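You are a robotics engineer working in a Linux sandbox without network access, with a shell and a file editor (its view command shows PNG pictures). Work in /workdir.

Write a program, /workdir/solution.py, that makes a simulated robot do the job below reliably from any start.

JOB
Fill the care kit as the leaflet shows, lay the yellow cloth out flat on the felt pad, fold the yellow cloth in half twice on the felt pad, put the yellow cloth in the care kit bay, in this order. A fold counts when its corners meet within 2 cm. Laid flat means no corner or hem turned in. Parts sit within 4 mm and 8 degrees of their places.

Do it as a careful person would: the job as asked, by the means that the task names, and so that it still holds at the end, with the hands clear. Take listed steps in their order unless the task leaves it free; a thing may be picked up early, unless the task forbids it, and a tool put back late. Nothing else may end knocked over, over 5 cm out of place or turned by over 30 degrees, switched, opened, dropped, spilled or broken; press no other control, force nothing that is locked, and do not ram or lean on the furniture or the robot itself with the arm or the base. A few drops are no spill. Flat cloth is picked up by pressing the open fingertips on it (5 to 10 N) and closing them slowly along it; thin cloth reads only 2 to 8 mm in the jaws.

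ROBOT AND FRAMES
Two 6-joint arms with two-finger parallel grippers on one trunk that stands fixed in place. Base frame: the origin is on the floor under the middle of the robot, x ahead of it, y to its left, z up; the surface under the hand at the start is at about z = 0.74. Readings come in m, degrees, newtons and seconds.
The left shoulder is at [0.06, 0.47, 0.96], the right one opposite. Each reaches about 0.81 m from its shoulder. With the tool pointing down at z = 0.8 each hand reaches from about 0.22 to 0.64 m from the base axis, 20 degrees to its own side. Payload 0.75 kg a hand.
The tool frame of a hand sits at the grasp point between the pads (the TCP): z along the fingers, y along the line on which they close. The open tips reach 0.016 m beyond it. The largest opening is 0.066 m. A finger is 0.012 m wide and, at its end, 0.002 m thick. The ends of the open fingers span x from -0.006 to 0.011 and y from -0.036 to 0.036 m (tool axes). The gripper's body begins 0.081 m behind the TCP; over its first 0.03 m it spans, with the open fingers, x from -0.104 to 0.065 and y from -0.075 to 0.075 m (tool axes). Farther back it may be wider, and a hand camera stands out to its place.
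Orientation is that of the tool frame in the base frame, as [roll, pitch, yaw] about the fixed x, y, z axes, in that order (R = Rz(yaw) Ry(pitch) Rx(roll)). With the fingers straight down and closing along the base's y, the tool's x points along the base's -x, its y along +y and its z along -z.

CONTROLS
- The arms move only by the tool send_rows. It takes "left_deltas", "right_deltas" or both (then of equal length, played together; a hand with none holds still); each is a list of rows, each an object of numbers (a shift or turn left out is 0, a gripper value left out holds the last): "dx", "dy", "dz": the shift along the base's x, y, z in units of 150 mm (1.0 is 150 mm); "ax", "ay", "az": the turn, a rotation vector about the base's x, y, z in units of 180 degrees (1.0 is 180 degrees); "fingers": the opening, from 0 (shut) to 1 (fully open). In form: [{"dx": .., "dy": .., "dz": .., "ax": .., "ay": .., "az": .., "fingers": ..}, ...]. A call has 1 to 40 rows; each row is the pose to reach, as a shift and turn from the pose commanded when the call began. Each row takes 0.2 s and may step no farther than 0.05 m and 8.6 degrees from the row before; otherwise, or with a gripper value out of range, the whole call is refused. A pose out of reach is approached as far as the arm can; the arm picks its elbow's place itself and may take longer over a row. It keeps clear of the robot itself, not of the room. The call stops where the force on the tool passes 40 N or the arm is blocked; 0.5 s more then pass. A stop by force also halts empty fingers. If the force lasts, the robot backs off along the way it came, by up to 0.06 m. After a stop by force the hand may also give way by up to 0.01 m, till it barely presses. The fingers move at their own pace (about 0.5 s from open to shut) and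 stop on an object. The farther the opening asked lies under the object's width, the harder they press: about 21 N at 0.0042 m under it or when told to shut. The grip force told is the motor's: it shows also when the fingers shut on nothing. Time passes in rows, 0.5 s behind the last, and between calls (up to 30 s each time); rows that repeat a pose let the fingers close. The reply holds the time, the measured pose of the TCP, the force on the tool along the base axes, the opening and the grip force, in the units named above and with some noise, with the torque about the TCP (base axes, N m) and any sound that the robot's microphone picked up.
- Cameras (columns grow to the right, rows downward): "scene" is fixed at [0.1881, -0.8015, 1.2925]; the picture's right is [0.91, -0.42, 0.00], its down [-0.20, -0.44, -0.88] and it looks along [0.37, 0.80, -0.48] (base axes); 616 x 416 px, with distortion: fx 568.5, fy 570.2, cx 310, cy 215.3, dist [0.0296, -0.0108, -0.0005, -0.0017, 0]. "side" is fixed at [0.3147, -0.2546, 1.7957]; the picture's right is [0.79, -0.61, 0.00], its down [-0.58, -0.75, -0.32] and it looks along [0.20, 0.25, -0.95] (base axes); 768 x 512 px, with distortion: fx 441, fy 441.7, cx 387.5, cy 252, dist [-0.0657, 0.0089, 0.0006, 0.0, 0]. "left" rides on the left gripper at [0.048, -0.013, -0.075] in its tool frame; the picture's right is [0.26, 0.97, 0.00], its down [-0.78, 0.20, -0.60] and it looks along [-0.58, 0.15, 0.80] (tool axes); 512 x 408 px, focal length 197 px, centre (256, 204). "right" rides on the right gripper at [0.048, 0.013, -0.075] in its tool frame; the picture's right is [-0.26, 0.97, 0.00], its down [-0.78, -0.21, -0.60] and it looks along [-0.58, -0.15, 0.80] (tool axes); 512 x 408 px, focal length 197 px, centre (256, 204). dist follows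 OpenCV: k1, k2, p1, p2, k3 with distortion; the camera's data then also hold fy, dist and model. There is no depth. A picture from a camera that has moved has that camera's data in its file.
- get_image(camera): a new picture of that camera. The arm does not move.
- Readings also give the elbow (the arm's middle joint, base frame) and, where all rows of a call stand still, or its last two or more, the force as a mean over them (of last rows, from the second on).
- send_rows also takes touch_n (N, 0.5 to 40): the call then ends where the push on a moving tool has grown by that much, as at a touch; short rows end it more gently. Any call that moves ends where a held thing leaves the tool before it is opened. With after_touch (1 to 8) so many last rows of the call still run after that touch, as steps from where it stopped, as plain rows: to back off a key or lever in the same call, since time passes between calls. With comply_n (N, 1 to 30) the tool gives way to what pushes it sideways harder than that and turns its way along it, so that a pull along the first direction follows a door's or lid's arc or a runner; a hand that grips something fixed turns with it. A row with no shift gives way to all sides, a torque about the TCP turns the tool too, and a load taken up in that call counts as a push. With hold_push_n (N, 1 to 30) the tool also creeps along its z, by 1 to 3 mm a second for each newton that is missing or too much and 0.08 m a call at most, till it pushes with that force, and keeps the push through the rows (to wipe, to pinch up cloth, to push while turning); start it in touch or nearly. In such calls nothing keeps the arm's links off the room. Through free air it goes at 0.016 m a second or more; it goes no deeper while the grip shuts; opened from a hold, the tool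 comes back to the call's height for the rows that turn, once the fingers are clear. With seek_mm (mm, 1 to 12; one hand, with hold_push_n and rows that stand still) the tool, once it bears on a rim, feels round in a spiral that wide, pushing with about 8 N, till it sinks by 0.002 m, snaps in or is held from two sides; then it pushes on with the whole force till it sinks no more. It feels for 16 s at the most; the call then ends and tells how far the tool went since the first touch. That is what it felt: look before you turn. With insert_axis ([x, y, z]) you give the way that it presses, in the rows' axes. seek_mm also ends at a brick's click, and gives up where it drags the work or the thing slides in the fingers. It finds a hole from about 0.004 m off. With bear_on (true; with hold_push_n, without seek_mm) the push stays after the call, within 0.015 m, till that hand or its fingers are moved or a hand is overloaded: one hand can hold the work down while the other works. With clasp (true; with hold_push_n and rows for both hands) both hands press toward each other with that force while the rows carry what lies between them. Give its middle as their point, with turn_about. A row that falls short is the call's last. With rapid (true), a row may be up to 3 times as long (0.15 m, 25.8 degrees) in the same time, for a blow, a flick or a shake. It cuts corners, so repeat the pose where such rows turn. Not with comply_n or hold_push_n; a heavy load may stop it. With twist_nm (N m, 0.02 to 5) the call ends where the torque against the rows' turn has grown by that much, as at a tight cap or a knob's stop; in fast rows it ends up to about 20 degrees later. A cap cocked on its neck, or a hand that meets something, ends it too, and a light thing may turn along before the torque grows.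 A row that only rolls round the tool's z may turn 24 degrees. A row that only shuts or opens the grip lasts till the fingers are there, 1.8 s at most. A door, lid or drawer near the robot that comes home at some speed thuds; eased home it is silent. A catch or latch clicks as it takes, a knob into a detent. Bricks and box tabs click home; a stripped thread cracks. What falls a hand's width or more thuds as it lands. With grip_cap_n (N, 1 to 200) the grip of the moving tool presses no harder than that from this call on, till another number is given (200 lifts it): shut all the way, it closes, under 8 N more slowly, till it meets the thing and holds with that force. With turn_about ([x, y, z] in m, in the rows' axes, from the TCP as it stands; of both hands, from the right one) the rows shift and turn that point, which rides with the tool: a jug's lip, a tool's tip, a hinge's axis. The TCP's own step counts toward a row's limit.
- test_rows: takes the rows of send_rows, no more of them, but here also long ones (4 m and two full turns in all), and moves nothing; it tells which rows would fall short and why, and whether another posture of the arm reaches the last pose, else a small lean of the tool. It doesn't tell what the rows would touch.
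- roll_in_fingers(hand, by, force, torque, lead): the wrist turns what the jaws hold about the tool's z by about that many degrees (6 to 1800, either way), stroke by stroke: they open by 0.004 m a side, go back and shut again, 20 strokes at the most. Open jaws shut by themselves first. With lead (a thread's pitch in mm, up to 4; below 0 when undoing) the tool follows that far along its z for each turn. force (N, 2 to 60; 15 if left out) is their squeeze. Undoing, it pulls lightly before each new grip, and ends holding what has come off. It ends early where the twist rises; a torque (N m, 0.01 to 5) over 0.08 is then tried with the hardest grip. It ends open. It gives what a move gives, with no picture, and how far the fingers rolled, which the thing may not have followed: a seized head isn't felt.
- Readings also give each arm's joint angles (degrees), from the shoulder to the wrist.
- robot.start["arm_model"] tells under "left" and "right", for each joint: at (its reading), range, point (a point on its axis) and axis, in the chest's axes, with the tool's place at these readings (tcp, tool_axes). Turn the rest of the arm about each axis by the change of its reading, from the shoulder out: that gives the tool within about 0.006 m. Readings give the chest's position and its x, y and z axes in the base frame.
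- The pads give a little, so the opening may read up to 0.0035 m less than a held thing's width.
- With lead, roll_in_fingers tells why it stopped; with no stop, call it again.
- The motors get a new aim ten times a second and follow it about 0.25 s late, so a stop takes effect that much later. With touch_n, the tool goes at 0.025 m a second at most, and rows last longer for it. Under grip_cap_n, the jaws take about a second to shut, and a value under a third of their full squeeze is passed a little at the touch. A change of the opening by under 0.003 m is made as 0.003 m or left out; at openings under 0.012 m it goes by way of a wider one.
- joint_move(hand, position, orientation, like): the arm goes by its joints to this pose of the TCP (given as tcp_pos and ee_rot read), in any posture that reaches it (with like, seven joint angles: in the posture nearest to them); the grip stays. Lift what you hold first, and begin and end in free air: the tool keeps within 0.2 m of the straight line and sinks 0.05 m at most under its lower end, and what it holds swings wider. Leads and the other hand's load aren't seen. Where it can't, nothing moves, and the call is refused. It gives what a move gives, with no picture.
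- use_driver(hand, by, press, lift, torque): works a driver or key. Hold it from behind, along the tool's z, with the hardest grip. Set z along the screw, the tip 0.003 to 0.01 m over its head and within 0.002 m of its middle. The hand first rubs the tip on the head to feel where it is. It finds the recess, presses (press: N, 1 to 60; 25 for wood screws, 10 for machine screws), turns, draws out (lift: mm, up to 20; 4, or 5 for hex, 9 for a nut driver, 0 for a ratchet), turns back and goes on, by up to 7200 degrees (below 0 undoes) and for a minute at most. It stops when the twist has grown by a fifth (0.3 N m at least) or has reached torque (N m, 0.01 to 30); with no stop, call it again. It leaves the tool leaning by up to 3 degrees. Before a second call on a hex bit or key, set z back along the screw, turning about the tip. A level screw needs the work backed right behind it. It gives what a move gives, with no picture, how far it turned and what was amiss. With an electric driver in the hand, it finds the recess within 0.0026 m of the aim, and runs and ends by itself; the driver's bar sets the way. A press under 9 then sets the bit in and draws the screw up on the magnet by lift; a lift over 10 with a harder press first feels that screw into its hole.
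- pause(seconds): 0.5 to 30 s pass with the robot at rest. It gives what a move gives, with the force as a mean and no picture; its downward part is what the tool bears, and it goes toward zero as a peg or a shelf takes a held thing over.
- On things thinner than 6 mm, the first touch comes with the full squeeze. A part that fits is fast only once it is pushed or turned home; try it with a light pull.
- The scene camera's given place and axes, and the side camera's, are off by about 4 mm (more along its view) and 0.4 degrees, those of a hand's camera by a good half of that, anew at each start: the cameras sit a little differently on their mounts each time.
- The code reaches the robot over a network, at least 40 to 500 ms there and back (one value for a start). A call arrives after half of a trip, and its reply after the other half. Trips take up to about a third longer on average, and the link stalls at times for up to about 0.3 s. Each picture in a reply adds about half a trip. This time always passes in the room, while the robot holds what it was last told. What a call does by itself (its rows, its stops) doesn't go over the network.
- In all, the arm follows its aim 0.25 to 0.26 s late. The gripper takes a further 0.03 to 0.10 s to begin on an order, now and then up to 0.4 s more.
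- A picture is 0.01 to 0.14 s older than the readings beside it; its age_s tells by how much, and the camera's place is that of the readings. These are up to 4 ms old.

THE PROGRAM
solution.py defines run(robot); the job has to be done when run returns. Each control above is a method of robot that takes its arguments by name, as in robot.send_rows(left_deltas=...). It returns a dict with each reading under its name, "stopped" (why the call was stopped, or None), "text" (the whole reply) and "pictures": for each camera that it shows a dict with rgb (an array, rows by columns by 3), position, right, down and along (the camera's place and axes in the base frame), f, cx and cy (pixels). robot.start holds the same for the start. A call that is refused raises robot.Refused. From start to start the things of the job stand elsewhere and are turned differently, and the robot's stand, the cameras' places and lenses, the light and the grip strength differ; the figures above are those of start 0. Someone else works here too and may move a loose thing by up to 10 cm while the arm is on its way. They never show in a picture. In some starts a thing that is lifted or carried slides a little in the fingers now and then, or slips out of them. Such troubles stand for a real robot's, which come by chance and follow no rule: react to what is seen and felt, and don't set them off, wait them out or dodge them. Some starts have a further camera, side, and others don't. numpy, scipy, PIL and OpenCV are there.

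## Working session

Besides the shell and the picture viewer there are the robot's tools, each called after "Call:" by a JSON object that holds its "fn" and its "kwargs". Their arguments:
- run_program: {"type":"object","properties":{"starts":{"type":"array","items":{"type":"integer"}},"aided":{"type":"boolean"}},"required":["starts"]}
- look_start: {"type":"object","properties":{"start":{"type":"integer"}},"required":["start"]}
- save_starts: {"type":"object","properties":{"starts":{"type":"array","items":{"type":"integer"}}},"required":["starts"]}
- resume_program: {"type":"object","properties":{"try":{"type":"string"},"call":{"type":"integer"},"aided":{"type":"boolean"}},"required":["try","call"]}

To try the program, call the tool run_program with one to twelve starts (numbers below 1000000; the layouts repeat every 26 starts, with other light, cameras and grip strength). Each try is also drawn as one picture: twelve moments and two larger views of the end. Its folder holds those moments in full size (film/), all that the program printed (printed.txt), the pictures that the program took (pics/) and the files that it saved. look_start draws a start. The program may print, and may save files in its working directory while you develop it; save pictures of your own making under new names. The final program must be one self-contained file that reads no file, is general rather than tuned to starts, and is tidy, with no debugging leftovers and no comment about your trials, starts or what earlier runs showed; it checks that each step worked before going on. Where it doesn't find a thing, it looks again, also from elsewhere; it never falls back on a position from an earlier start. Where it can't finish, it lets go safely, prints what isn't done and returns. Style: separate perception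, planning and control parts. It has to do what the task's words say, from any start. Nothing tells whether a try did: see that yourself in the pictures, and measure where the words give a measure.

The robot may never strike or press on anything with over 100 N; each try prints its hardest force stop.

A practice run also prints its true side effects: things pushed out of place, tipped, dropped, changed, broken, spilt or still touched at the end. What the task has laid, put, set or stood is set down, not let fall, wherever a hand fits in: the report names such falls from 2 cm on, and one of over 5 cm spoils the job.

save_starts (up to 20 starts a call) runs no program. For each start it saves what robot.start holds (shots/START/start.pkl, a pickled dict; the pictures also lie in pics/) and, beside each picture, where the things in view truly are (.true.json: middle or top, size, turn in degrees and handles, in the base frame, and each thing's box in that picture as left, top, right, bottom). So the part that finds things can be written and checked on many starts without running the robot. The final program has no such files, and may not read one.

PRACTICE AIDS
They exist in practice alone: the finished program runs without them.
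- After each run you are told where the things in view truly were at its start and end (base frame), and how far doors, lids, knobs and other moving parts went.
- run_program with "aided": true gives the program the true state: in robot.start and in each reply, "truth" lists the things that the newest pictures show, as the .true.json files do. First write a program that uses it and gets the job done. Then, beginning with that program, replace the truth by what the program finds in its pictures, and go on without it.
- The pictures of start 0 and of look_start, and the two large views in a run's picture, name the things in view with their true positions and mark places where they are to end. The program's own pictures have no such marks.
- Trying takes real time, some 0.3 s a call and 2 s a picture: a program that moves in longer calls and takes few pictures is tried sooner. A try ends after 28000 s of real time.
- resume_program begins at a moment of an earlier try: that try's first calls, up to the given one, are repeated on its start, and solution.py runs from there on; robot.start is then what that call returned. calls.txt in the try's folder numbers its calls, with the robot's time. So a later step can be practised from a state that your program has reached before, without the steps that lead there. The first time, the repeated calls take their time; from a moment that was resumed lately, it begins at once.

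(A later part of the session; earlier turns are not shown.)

```bash
cd /workdir/dev; cat src/d_zcloth.py src/e_zcloth.py
```

```text
# ======================================================================================
# Planning: postures for hands that work on the cloth, and lanes to lay it down in
# ======================================================================================

INSET = 0.036       # how far along its two hems a corner is held
PINCH_GAP = 0.042
BITES = {1: 0.021, 2: 0.02, 4: 0.025}      # how far inside their edge so many layers are scooped up


def nip(tip, inward, dip=0.0):
    """The pose of a pinched spot of the cloth. Its x points into the cloth, and dips by an angle."""
    return Pose(rot_z(inward) @ rot_y(dip), np.array(tip, float))


def tip_of(pose):
    return pose.apply(TIPS)


def pinch_spot(corner, scene):
    depth = INSET * np.sqrt(2) if corner.angle < 130 * DEG else 0.022
    return nip(scene.ground(corner.point + corner.inward * depth), bearing(corner.inward))


def pinch_stroke(corner, scene):
    """The spots at which a pinch begins and ends. At a corner the hand goes inward as it shuts, not to pull on the hems."""
    spot = pinch_spot(corner, scene)
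    return spot.shifted(-corner.inward * PINCH_GAP / 2 * (corner.angle < 130 * DEG)), spot


def farthest(kin, spots):
    return max(spots, key=lambda spot: np.linalg.norm(spot.p - kin.shoulder))


def pinch_cost(arm, corner, scene):
    """How awkward it is for an arm to pinch a corner; infinite where it can't, or the fingers have no room."""
    stroke, things = pinch_stroke(corner, scene), scene.others("pad")
    fingers = stroke[1].apply(list(itertools.product((-0.03, 0.01), (-0.033, 0.033), [0.01])))
    costs = pinch_options(arm.kin, farthest(arm.kin, stroke), things)[1]
    return min(costs, default=np.inf) if room(fingers, things).min() > 0.002 else np.inf


def tip_options(kin, tip, R, costs, things, near=None, turn=0.0):
    """The best postures that bring the fingertips to a point in one of many rotations, and their costs.

    They are near to a given posture, and leave room for a later turn about the vertical."""
    postures, span = kin.postures(R, tip - R @ TIPS)
    postures = postures[:, 0]
    roll = np.maximum(np.abs(postures[:, 5]), np.abs(postures[:, 5] - kin.side * turn))
    costs = costs + (np.maximum(0, span - 0.58) / 0.012) ** 2 + (postures[:, 3] / (60 * DEG)) ** 2
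    costs += (np.maximum(0, 25 * DEG - postures[:, 4]) / (10 * DEG)) ** 2 + (roll / (110 * DEG)) ** 4
    if near is not None:
        costs += (((postures - near)[:, 3:] / (50 * DEG)) ** 2).sum(1)
    usable = np.flatnonzero(kin.within_limits(postures) & (span < 0.598) & (postures[:, 4] > 6 * DEG) & (postures[:, 0] < 73.5 * DEG))
    ranks = np.unique(np.geomspace(1, 4000, 600).astype(int)) - 1
    best = usable[np.argsort(costs[usable])[ranks[ranks < len(usable)]]]
    _, joints, R, tcp = kin.chain(postures[best])
    body = room(BODY_POINTS @ R.swapaxes(-1, -2) + tcp[:, None], things).min(1)
    forearm = room(np.linspace(joints[:, 2], joints[:, 3], 8, axis=1), things).min(1) - FOREARM_RADIUS
    space = np.minimum(body, forearm)
    costs = costs[best] + (np.maximum(0, 0.02 - space) / 0.006) ** 2
    return postures[best][space > 0.005], costs[space > 0.005]


def pinch_options(kin, spot, things, turn=0.0):
    """Postures to pinch or press a spot in: the jaws close level and about across its x."""
    skew, lean, back = np.array(list(itertools.product(range(-45, 46, 5), range(-40, 56, 2), (0, 180)))).T
    R = tool_rotation(spot.yaw + (skew + back) * DEG, lean * DEG)
    return tip_options(kin, spot.p, R, (skew / 14) ** 2 + (lean / 25) ** 2 + back / 120, things, turn=turn)


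def scoop_options(kin, spot, things, tilt, sides=(-90, 90), skews=range(-25, 26, 5)):
    """Postures to scoop up an edge in: the jaws close about along the spot's x, the inner finger raised by a tilt."""
    side, skew, lean = np.array(list(itertools.product(sides if kin.side < 0 else (-90, 90), skews, range(-40, 56, 2)))).T
    closing = rot_z(spot.yaw + skew * DEG)
    R = closing @ rot_y(-tilt) @ tool_rotation(side * DEG, lean * DEG)
    return tip_options(kin, spot.p, R, (skew / 7) ** 2 + (lean / 25) ** 2, things)


def carry_options(kin, spot, grip, things, near, ease):
    """Postures to hold a spot in. The lower it is, the closer the hand keeps to the rotation that it asks for."""
    turn, out, aside = np.array(list(itertools.product(range(-60, 61, 12), range(-36, 100, 4), range(-40, 41, 10)))).T * DEG
    outward = unit((spot.p - kin.shoulder) * [1, 1, 0])
    R = rot_exp(out[:, None] * np.cross(outward, UP) + aside[:, None] * outward) @ rot_z(turn) @ spot.R @ grip
    slack = np.interp(spot.p[2] - FELT, [0.02, 0.12], [12 * DEG, 30 * DEG]) * ease
    return tip_options(kin, spot.p, R, (turn ** 2 + out ** 2 + aside ** 2) / slack ** 2, things, near)


def gripper_balls(kin, postures):
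    _, _, R, tcp = kin.chain(postures)
    return BALLS[:, :3] @ R.swapaxes(-1, -2) + tcp[:, None]


def side_by_side(options):
    """From each arm's postures and costs, the cheapest choice that keeps the grippers apart: (cost, postures)."""
    if not all(len(costs) for _, costs in options.values()):
        return np.inf, None
    if len(options) == 1:
        (arm, (postures, costs)), = options.items()
        return costs.min(), {arm: postures[np.argmin(costs)]}
    one, other = (gripper_balls(arm.kin, postures) for arm, (postures, _) in options.items())
    apart = np.min([cdist(one[:, i], other[:, j]) - BALLS[i, 3] - BALLS[j, 3]
                    for i, j in itertools.product(range(len(BALLS)), repeat=2)], axis=0)
    costs = np.add.outer(*[costs for _, costs in options.values()]) + (np.maximum(0, 0.03 - apart) / 0.008) ** 2
    costs[apart < 0.008] = np.inf
    choice = np.unravel_index(np.argmin(costs), costs.shape)
    return costs[choice], {arm: postures[i] for (arm, (postures, _)), i in zip(options.items(), choice)}


def tip_line(ways, pace):
    """For arms that move in step from one posture to another: the postures that keep the tips on straight lines."""
    ends = {arm: [arm.kin.forward(posture) @ Pose(np.eye(3), TIPS) for posture in way] for arm, way in ways.items()}
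    steps = {arm: start.step_to(end) for arm, (start, end) in ends.items()}
    count = int(max(max(np.linalg.norm(step[3:]) / pace, np.linalg.norm(step[:3]) / (6 * DEG)) for step in steps.values())) + 1
    lines = {}
    for arm, step in steps.items():
        poses = [ends[arm][0].nudged(step * share) for share in np.arange(1, count + 1) / count]
        lines[arm] = [arm.kin.postures(pose.R, pose.apply(-TIPS))[0][0] for pose in poses]
    return lines


def halfway(start, end):
    """A stop between two stops: well over the table, and with two hands as far apart as they are."""
    tips = np.array([[stop[arm].p for arm in end] for stop in (start, end)])
    across = tips[:, -1] - tips[:, 0]
    half = unit(across.sum(0)) * np.linalg.norm(across, axis=1).min() / 2
    middle = np.maximum(tips.mean((0, 1)), [0, -np.inf, FELT + (0.22 if len(end) == 2 else 0.36)])
    return {arm: Pose(start[arm].nudged(start[arm].step_to(end[arm]) / 2).R, middle + side * half) for arm, side in zip(end, (-1, 1))}


def overreach(kin, tips, spare=0.0):
    """How far fingertips lie outside of what an arm reaches with ease, and with some to spare."""
    way = tips - kin.shoulder
    distance = np.linalg.norm(way[..., :2], axis=-1)
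    limit = np.interp(tips[..., 2] - FELT, [0, 0.05, 0.11, 0.2], [0.70, 0.745, 0.775, 0.79])
    inward = (kin.side * np.arctan2(way[..., 1], way[..., 0]) - 69 * DEG) * distance
    return np.maximum(0, np.max([distance - limit, 0.18 - distance, inward], axis=0) + spare)


@dataclass
class Lay:
    """A way to lay the cloth down, in the frame of a lane.

    The hands pass in step through `path`, as x and height, to either side of the lane's x. The cloth will run from
    the right and the left one in the directions `splay`; while it hangs, they aim in the directions `aloft`. The
    corners `area` are to lie on the bare top, and `corners` tells which hand is to pinch the cloth next, and where,
    give or take `spare`. In these points, y counts in half widths."""

    path: list
    splay: tuple
    aloft: tuple
    area: list
    corners: dict
    spare: float = 0.02
    turns: range = range(-20, 21, 5)
    dip: float = 0

    def stops(self, lane, arms, span):
        def spot(x, height, side):
            inward = np.interp(height, [0.035, 0.2], [self.splay[side], self.aloft[side]])
            return lane @ nip([x, (side - 0.5) * span, height], inward * DEG, self.dip * DEG)

        return [{arm: spot(x, height, int(arm.hand == "left")) for arm in arms} for x, height in self.path]

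    def lane(self, scene, arms, holding, span, wish):
        """The lane nearest to a wished one in which the arms reach and the cloth has room."""
        offsets = np.arange(-0.26, 0.13, 0.01)
        ways = np.array(list(itertools.product(offsets, offsets, np.array(self.turns) * DEG)))
        R, p = rot_z(ways[:, 2]) @ wish.R, wish.p + ways * [1, 1, 0]

        def placed(points):
            return np.array(points, float) @ R.swapaxes(-1, -2) + p[:, None]

        def flat(points):
            return np.c_[points, np.zeros(len(points))] * [1, span / 2 + INSET, 0]

        costs, tall = ((ways / [0.06, 0.06, 8 * DEG]) ** 2).sum(1), scene.others("pad", "tray")
        for arm in holding:
            tips = placed([stop[arm].p for stop in self.stops(upright(0, 0, 0), holding, span)])
            costs += (overreach(arm.kin, tips).max(1) / 0.002) ** 2
            costs += sum((np.maximum(0, 0.045 - thing.distance(tips[:, -2:]).min(1)) / 0.003) ** 2 for thing in tall)
        for arm in [arm for arm in arms if arm.hand in self.corners]:
            corner = placed(flat([self.corners[arm.hand]]))[:, 0]
            costs += (overreach(arm.kin, corner, self.spare) / 0.005) ** 2 + (np.maximum(0, 0.04 - scene.from_pad_edge(corner)) / 0.012) ** 2
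        area = flat(self.area)
        area = np.linspace(area, np.roll(area, 1, 0), 6, endpoint=False).reshape(-1, 3)
        area = np.vstack([area, (area + area.mean(0)) / 2])
        area, mirrored = placed(area), placed(area * [1, -1, 1])
        costs += 150 * np.clip((0.025 - scene.from_tray(area)) / 0.04, 0, 1).mean(1)
        for points, give in ((area, 0.003), (mirrored, 0.01)):
            costs += sum((np.maximum(0, 0.025 - thing.distance(points + UP * 0.03).min(1)) / give) ** 2 for thing in tall)
        costs += (np.maximum(0, scene.table_edge + 0.015 - area[..., 0].min(1)) / 0.008) ** 2
        best = np.argmin(costs)
        LOG("lane", p[best].round(3), round(bearing(R[best][:, 0]) / DEG), round(costs[best], 1))
        return Pose(R[best], scene.ground(p[best]))


def _across(near, far):
    return [(near, -1), (far, -1), (far, 1), (near, 1)]


_NEAR_CORNERS = {"right": (INSET, -0.75), "left": (INSET, 0.75)}
# From any one point: the corner farthest from it lands first, and is drawn out straight.
TRAIL = Lay([(-0.07, 0.45), (-0.04, 0.39), (0.16, 0.2), (0.30, 0.13)], (-170, -150), (-170, -150),
            [(0.01, -1), (0.15, -1.5), (0.15, 1.5), (0.01, 1)], {"right": (0.15, 0)}, 0.03)
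# The same where it hangs short.
SHORT_TRAIL = replace(TRAIL, path=[(0, 0.31), (0.03, 0.23), (0.16, 0.12), (0.26, 0.08)])
# From any two points far apart: a corner comes to point away from the robot.
TRIANGLE = Lay([(0.27, 0.27), (0.27, 0.22), (0.20, 0.18), (0.04, 0.035), (0, 0.012)], (60, -60), (60, -60),
               [(0, -1), (0.22, 0), (0, 1)], {"left": (0.15, 0)})
# With a corner in the left hand: its neighbour lands open where the right hand reaches it.
SLANT = Lay([(-0.075, 0.29), (-0.075, 0.25), (-0.01, 0.215), (0.13, 0.09), (0.13, 0.05)], (15, -135), (15, -135),
            [(-0.01, 1), (-0.01, 0.4), (0.1, 0.4), (0.25, 1)], {"right": (INSET, 0.8)}, 0.045, range(0, 16, 5))
# From two neighbouring corners: all of it lands flat.
FLAT = Lay([(0.335, 0.29), (0.335, 0.25), (0.265, 0.215), (0.08, 0.035), (INSET, 0.007)], (45, -45), (45, -80),
           _across(0, 0.31), _NEAR_CORNERS)
# Where it may lie flat for both hands to reach its near hem.
IN_REACH = Lay([(BITES[1] + 0.01, 0)], (0, 0), (0, 0), _across(0, CLOTH_SIDE), {}, turns=range(1))
# Its far hem stays down all the while, so that it can't curl: it is drawn back, and rolls over as the hands go forward.
HALF = Lay([(-0.06, 0.11), (-0.11, 0.225), (0, 0.235), (0.10, 0.23), (0.14, 0.12), (0.12, 0.09)], (0, 0), (0, 0), _across(0, 0.15), {})
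ONTO_HEM = Lay([(0.024, 0.03), (0.012, 0.007)], (0, 0), (0, 0), _across(0, 0.15), {}, dip=-35)


def near_corners(cloth, right_arm, left_arm, scene):
    """Two open corners, one for each arm, that lie a side apart with the cloth spread beyond them; or None."""
    for right, left in itertools.permutations([corner for corner in cloth.corners if corner.flaw < 1.3], 2):
        across = left.point - right.point
        onward = unit(np.cross(across, UP))
        if (0.88 < np.linalg.norm(across) / CLOTH_SIDE < 1.03 and across[1] > 0.15 and cloth.area > 0.7 * CLOTH_SIDE ** 2
                and ((cloth.outline - right.point) @ onward).min() > -0.035
                and pinch_cost(right_arm, right, scene) + pinch_cost(left_arm, left, scene) < 25):
            return {right_arm: right, left_arm: left}
    return None


def apex(cloth, lane, held, arm, scene):
    """The most promising corner that points along a lane, far from a held point."""
    def cost(corner):
        distance = np.linalg.norm(corner.point - held)
        return max(corner.flaw, 0.8) - min(corner.lengths.min(), 0.08) / 0.06 + max(0, abs(distance - 0.22) - 0.04) / 0.04

    options = [corner for corner in cloth.corners if corner.flaw < 2.6 and np.linalg.norm(corner.point - held) > 0.15
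               and lane.local(corner.point)[0] > 0.1 and corner.inward @ lane.R[:, 0] < -0.3 and pinch_cost(arm, corner, scene) < 25]
    return min(options, key=cost, default=cloth.tip(lane.R[:, 0]))


def neighbour(cloth, held, arm, scene):
    """The open corner from which a whole hem runs to a held one, with the cloth on its right; or None."""
    options = [corner for corner in cloth.corners if corner.flaw < 1.5 and 0.21 < np.linalg.norm(corner.point - held) < 0.265
               and abs(wrap(bearing(held - corner.point) - bearing(corner.inward) - 41 * DEG)) < 15 * DEG
               and corner.lengths[1] > 0.09 and pinch_cost(arm, corner, scene) < 25]
    return min(options, key=lambda corner: corner.flaw, default=None)


def hem_end(cloth, lane, arm, scene):
    """The tip in reach that is nearest to the end of a hem laid down along the left of a lane."""
    tips = [cloth.tip(heading_vector(lane.yaw + turn * DEG)) for turn in (135, 180, 210, 240)]
    return next((tip for tip in tips if pinch_cost(arm, tip, scene) < 25), tips[0])


def first_pinch(cloth, arm, scene, attempt):
    """Where to take up a heap: at best a hem near a corner that lies open, else any corner or edge. Later attempts vary."""
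    options = [(3 + min(corner.flaw, 3), corner) for corner in cloth.corners]
    options += [(7, cloth.tip(heading_vector(turn * DEG))) for turn in range(0, 360, 45)]
    for corner in cloth.corners:
        for edge, other, length in zip(corner.edges, corner.edges[::-1], corner.lengths):
            along = min(length - 0.027, 0.06)
            if corner.flaw < 1.2 and along > 0.03:
                hem = Corner.straight(corner.point + edge * along, unit(other - edge * (other @ edge)))
                options.append((corner.flaw + (0.06 - along) / 0.03, hem))
    costs = [cost + RANDOM.uniform(0, attempt - 1) + pinch_cost(arm, corner, scene) / 8 for cost, corner in options]
    return options[np.argmin(costs)][1]


def hem_spots(cloth, scene, inset=0.042):
    """Where the right and the left hand scoop up the near hem."""
    right, _, _, left = cloth.rectangle()
    along = unit((left - right) * [1, 1, 0])
    inward = np.cross(along, UP)
    spots = [nip(scene.ground(point + inward * BITES[1]), bearing(inward)) for point in (right + along * inset, left - along * inset)]
    return [spot.shifted(inward * (BITES[1] - cloth.depth(spot))) for spot in spots]


def arch(strip, scene, share=0.36):
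    """Where to scoop up the right end of a strip, and the stops that turn it over onto the left end."""
    near, far, far_goal, near_goal = strip.rectangle()
    way = unit((near_goal - near) * [1, 1, 0])
    start = nip(scene.ground(near + share * (far - near) + way * BITES[2]), bearing(way))
    end = near_goal + unit(far_goal - near_goal) * share * np.linalg.norm(far - near) - way * (BITES[2] + 0.003)
    path = [(0.02, 0.02, 10), (0.1, 0.04, 35), (0.3, 0.05, 50), (0.6, 0.05, 50), (0.9, 0.045, 50), (1, 0.035, 45), (1, 0.011, 40)]
    return start, [nip(start.p + (scene.ground(end) - start.p) * done + UP * height, start.yaw, dip * DEG) for done, height, dip in path]


def drag(start, bay, right_arm, left_arm, things):
    """The arm that draws the folded cloth on from a spot by its crease, and its stops.

    Where neither arm reaches both ends, the left one brings it to the side of the tray."""
    def spots(path):
        path = [nip(start.p + UP * 0.02, start.yaw)] + [bay @ nip([0, y, z], 90 * DEG) for y, z in path if y < bay.local(start.p)[1] - 0.01]
        return path + [path[-1].raised(-0.012)]

    into_bay = spots([(0.14, 0.035), (0.10, 0.045), (0.02, 0.04), (-0.042, 0.025)])
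    if overreach(left_arm.kin, into_bay[-1].p) < 0.022:
        return left_arm, into_bay
    if len(scoop_options(right_arm.kin, start, things, 3 * DEG)[0]):
        return right_arm, into_bay
    return left_arm, spots([(TRAY.solids[0].half[1] + 0.042 + BITES[4], 0.018)])


# ======================================================================================
# Control: hands that pinch the cloth, carry it and slide it
# ======================================================================================


class Pinches:
    """The hands that hold the cloth, each with its rotation relative to the cloth at its pinch."""

    HOVER = 0.07

    def __init__(self, scene, travel):
        self.scene, self.travel, self.grips = scene, travel, {}

    @property
    def obstacles(self):
        return self.scene.others("pad")

    def standing(self):
        return {arm: (arm.posture[None], np.zeros(1)) for arm in self.grips}

    def choose(self, strokes, options, *arguments):
        """For each arm a posture, and the poses of its tool along a stroke, clear of a hand that holds the cloth already."""
        ends = {arm: farthest(arm.kin, stroke) for arm, stroke in strokes.items()}
        things = self.obstacles + [Limb(arm, lower=self.HOVER - 0.02) for arm in self.grips]
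        cost, postures = side_by_side(self.standing() | {arm: options(arm.kin, end, things, *arguments) for arm, end in ends.items()})
        if not np.isfinite(cost):
            raise Mishap("the cloth is out of reach")
        LOG("  choose", round(cost, 1), [(postures[arm] / DEG).round().tolist() for arm in strokes])
        return {arm: (postures[arm], *[arm.kin.forward(postures[arm]).shifted(spot.p - ends[arm].p) for spot in stroke])
                for arm, stroke in strokes.items()}

    def hover(self, arm, tool, posture, gap):
        """Goes over a pose of the tool, and tells what is seen from there."""
        over = arm.kin.inverse(tool.raised(self.HOVER), posture, reach=0.604, margin=DEG)
        if over is None:
            raise Mishap("the cloth is out of reach")
        arm.grip(gap)
        self.travel(arm, over)
        return Cloth([self.scene.look(arm)], self.scene)

    @staticmethod
    def press(arm, tool, push):
        arm.glide(tool.raised(0.02), tool.raised(0.005), pace=0.02)
        arm.settle(tool.raised(0.005), TIPS, 0.0012, 1)
        arm.glide(tool, pace=0.01, push=-UP * push)

    @staticmethod
    def sweep(arm, start, end, gap, push):
        """Works the fingers slowly to an opening, pressed down, while the tool goes from one pose to another."""
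        first, last = (arm.kin.inverse(pose, arm.posture, reach=0.6045, margin=DEG) for pose in (start, end))
        if first is None or last is None:
            raise Mishap("the cloth is out of reach")
        gaps = np.r_[np.linspace(arm.gap, gap, int(abs(gap - arm.gap) / 0.005) + 2)[1:], gap]
        postures = first + (last - first) * ((gaps - arm.gap) / (gap - arm.gap))[:, None]
        force = (unit(end.p - start.p) * [1, 1, 0] * 0.8 - UP) * push
        try:
            perform({arm: [arm.lead(posture, np.sign(last - first), force) for posture in postures]}, list(gaps))
        except Interrupted:
            arm.grip(gap)

    def pinch(self, corners, turn=0.0):
        """Pinches corners, a finger on each side of the line that halves them."""
        strokes = {arm: pinch_stroke(corner, self.scene) for arm, corner in corners.items()}
        for arm, (posture, wide, shut) in self.choose(strokes, pinch_options, turn).items():
            corner, shift = corners[arm], np.zeros(3)
            for gap, push in ((PINCH_GAP, 5), (PINCH_GAP + 0.006, 8), (PINCH_GAP + 0.012, 8)):
                seen = self.hover(arm, wide.shifted(shift), posture, gap)
                closer = seen.corner_near(corner.point + shift, 0.022) if corner.angle < np.pi else None
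                if closer and closer.flaw < max(1, corner.flaw):
                    shift = (closer.point - corner.point) * [1, 1, 0]
                elif not seen.covers(tip_of(shut) + shift, 0.006):
                    raise Mishap("the corner is no longer where it was")
                self.press(arm, wide.shifted(shift), push)
                self.sweep(arm, wide.shifted(shift), shut.shifted(shift), 0, push)
                LOG("  pinch", arm.hand, closer and round(closer.flaw, 1), TRUE(corner.point + shift), ((tip_of(arm.pose) - tip_of(shut) - shift) * 1000).round().tolist(), "gap", arm.gap)
                if self.holds(arm):
                    break
                arm.glide(arm.pose.raised(0.03))
            self.grips[arm] = strokes[arm][1].R.T @ shut.R
            self.check(arm)
        self.carry([self.now(0.025)])

    def scoop(self, cloth, spots, layers, sides=(-90, 90), push=5):
        """The inner finger holds the cloth down at a spot, and the outer one sweeps the edge up against it."""
        bite, tilt = BITES[layers], (0.9 + 0.5 * layers) * DEG
        gap = bite + 0.019
        strokes = {arm: (spot.shifted(-spot.R[:, 0] * gap / 2), spot) for arm, spot in spots.items()}
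        for arm, (posture, _, shut) in self.choose(strokes, scoop_options, tilt, sides).items():
            spot, inward = spots[arm], shut.R[:, 1] * np.sign(shut.R[:, 1] @ spots[arm].R[:, 0])
            wide = shut.shifted(inward * [-1, -1, 1] * gap / 2)
            for deeper in (0, 0.002, 0.004):
                seen = self.hover(arm, wide, posture, gap)
                shift = bite + deeper - seen.depth(spot)
                if not seen.agrees(cloth) or abs(shift) > 0.02:
                    raise Mishap("the cloth is no longer where it was")
                self.press(arm, wide.shifted(spot.R[:, 0] * shift), push)
                self.sweep(arm, wide.shifted(spot.R[:, 0] * shift), shut.shifted(spot.R[:, 0] * shift), 0, push)
                LOG("  scoop", arm.hand, round(shift * 1000), ((tip_of(arm.pose) - spot.p) * 1000).round(1), "gap", arm.gap)
                arm.glide(arm.pose.raised(0.02), pace=0.01)
                LOG("  lifted", arm.gap)
                if arm.gap > 0.0005 + 0.0008 * layers:
                    break
                arm.glide(arm.pose.raised(-0.012), gap=gap)
            else:
                raise Mishap("the edge of the cloth can't be taken up")
            self.grips[arm] = spot.R.T @ shut.R

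    def slide(self, arm, cloth, start, end, push=3):
        """Draws the cloth along under the open fingertips."""
        stroke = [nip(self.scene.ground(point), bearing(end - start)) for point in (start, end)]
        posture, first, last = self.choose({arm: stroke}, pinch_options)[arm]
        if not self.hover(arm, first, posture, OPENING).agrees(cloth):
            raise Mishap("the cloth is no longer where it was")
        self.press(arm, first, push)
        arm.glide(last, pace=0.012, push=-UP * push)
        arm.glide(arm.pose.raised(0.01), arm.pose.raised(0.06))

    def now(self, rise=0.0):
        """The stop at which the hands are, or one above it."""
        return {arm: Pose(arm.pose.R @ grip.T, tip_of(arm.pose) + UP * rise) for arm, grip in self.grips.items()}

    @property
    def span(self):
        return np.linalg.norm(np.ptp([spot.p for spot in self.now().values()], axis=0))

    def stretch(self, arm, other):
        """Draws one hand away from the other till the cloth holds it back. Tells how far apart they may be."""
        with suppress(Interrupted):
            while self.span < 0.31:
                before, away = self.span, unit(tip_of(arm.pose) - tip_of(other.pose))
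                arm.glide(arm.pose.shifted(away * 0.022), pace=0.011)
                self.check(arm, other)
                if self.span < before + 0.014:
                    break
        return self.span - 0.008

    def turn(self, arm, R):
        """Turns a hand about its fingertips, as near to a rotation as it can."""
        self.move([{arm: Pose(R @ self.grips[arm].T, tip_of(arm.pose))}], ease=0.15)

    @staticmethod
    def holds(arm):
        return 0.0009 < arm.gap < 0.018

    def check(self, *arms):
        if not all(map(self.holds, arms)):
            raise Mishap("the cloth is not in the fingers")

    def move(self, stops, pace=0.025, ease=1.0):
        """Passes through stops, each a spot by arm. `ease` is how freely the hands may turn from what the spots ask for."""
        course = [{arm: arm.posture for arm in stops[0]}]
        for stop in stops:
            cost, postures = side_by_side(self.standing() | {
                arm: carry_options(arm.kin, spot, self.grips[arm], self.obstacles, course[-1][arm], ease) for arm, spot in stop.items()})
            if not np.isfinite(cost):
                LOG("  no way", {arm.hand: spot.p.round(3) for arm, spot in stop.items()})
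                raise Mishap("the cloth can't be carried there")
            course.append(postures)
        lines = [tip_line({arm: (a[arm], b[arm]) for arm in stops[0]}, pace) for a, b in zip(course, course[1:])]
        perform({arm: arm.script([posture for line in lines for posture in line[arm]]) for arm in stops[0]})

    def carry(self, stops, pace=0.025):
        self.move(stops, pace)
        self.check(*self.grips)

    def leave(self, stop):
        """Sets scooped edges down at a stop, and draws the opened fingers out from under them."""
        self.carry([stop], pace=0.012)
        for arm, spot in stop.items():
            arm.settle(Pose(arm.pose.R, spot.p - arm.pose.R @ TIPS), TIPS, 0.0015, 2)
        LOG("  leave", [((tip_of(arm.pose) - spot.p) * 1000).round().tolist() for arm, spot in stop.items()]); SNAP()
        for arm in stop:
            arm.grip(arm.gap + 0.012)
        backs = [{arm: spot.shifted(UP * rise - arm.pose.R[:, 2] * back) for arm, spot in self.now().items()} for back, rise in ((0.03, 0), (0.03, 0.05))]
        try:
            self.move(backs, pace=0.012, ease=0.3)
        finally:
            self.grips.clear()

    def release(self, *arms, gap=PINCH_GAP + 0.004, push=3):
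        """Presses the pinches down and draws them out smooth as the fingers open; then lifts the hands."""
        for arm in arms:
            spot = self.now()[arm]
            down = arm.pose.shifted(self.scene.ground(spot.p) - spot.p)
            with suppress(Mishap):
                if push:
                    arm.glide(down, pace=0.01, push=-UP * push)
                    self.sweep(arm, down, down.shifted(-heading_vector(spot.yaw) * gap / 2), gap, push)
            if arm.gap < gap / 2:
                arm.grip(gap)
        with suppress(Mishap):
            if arms:
                self.move([{arm: self.now(rise)[arm] for arm in arms} for rise in (0.012, 0.08)])
        for arm in arms:
            del self.grips[arm]


def TRUE(point):
    pass
```

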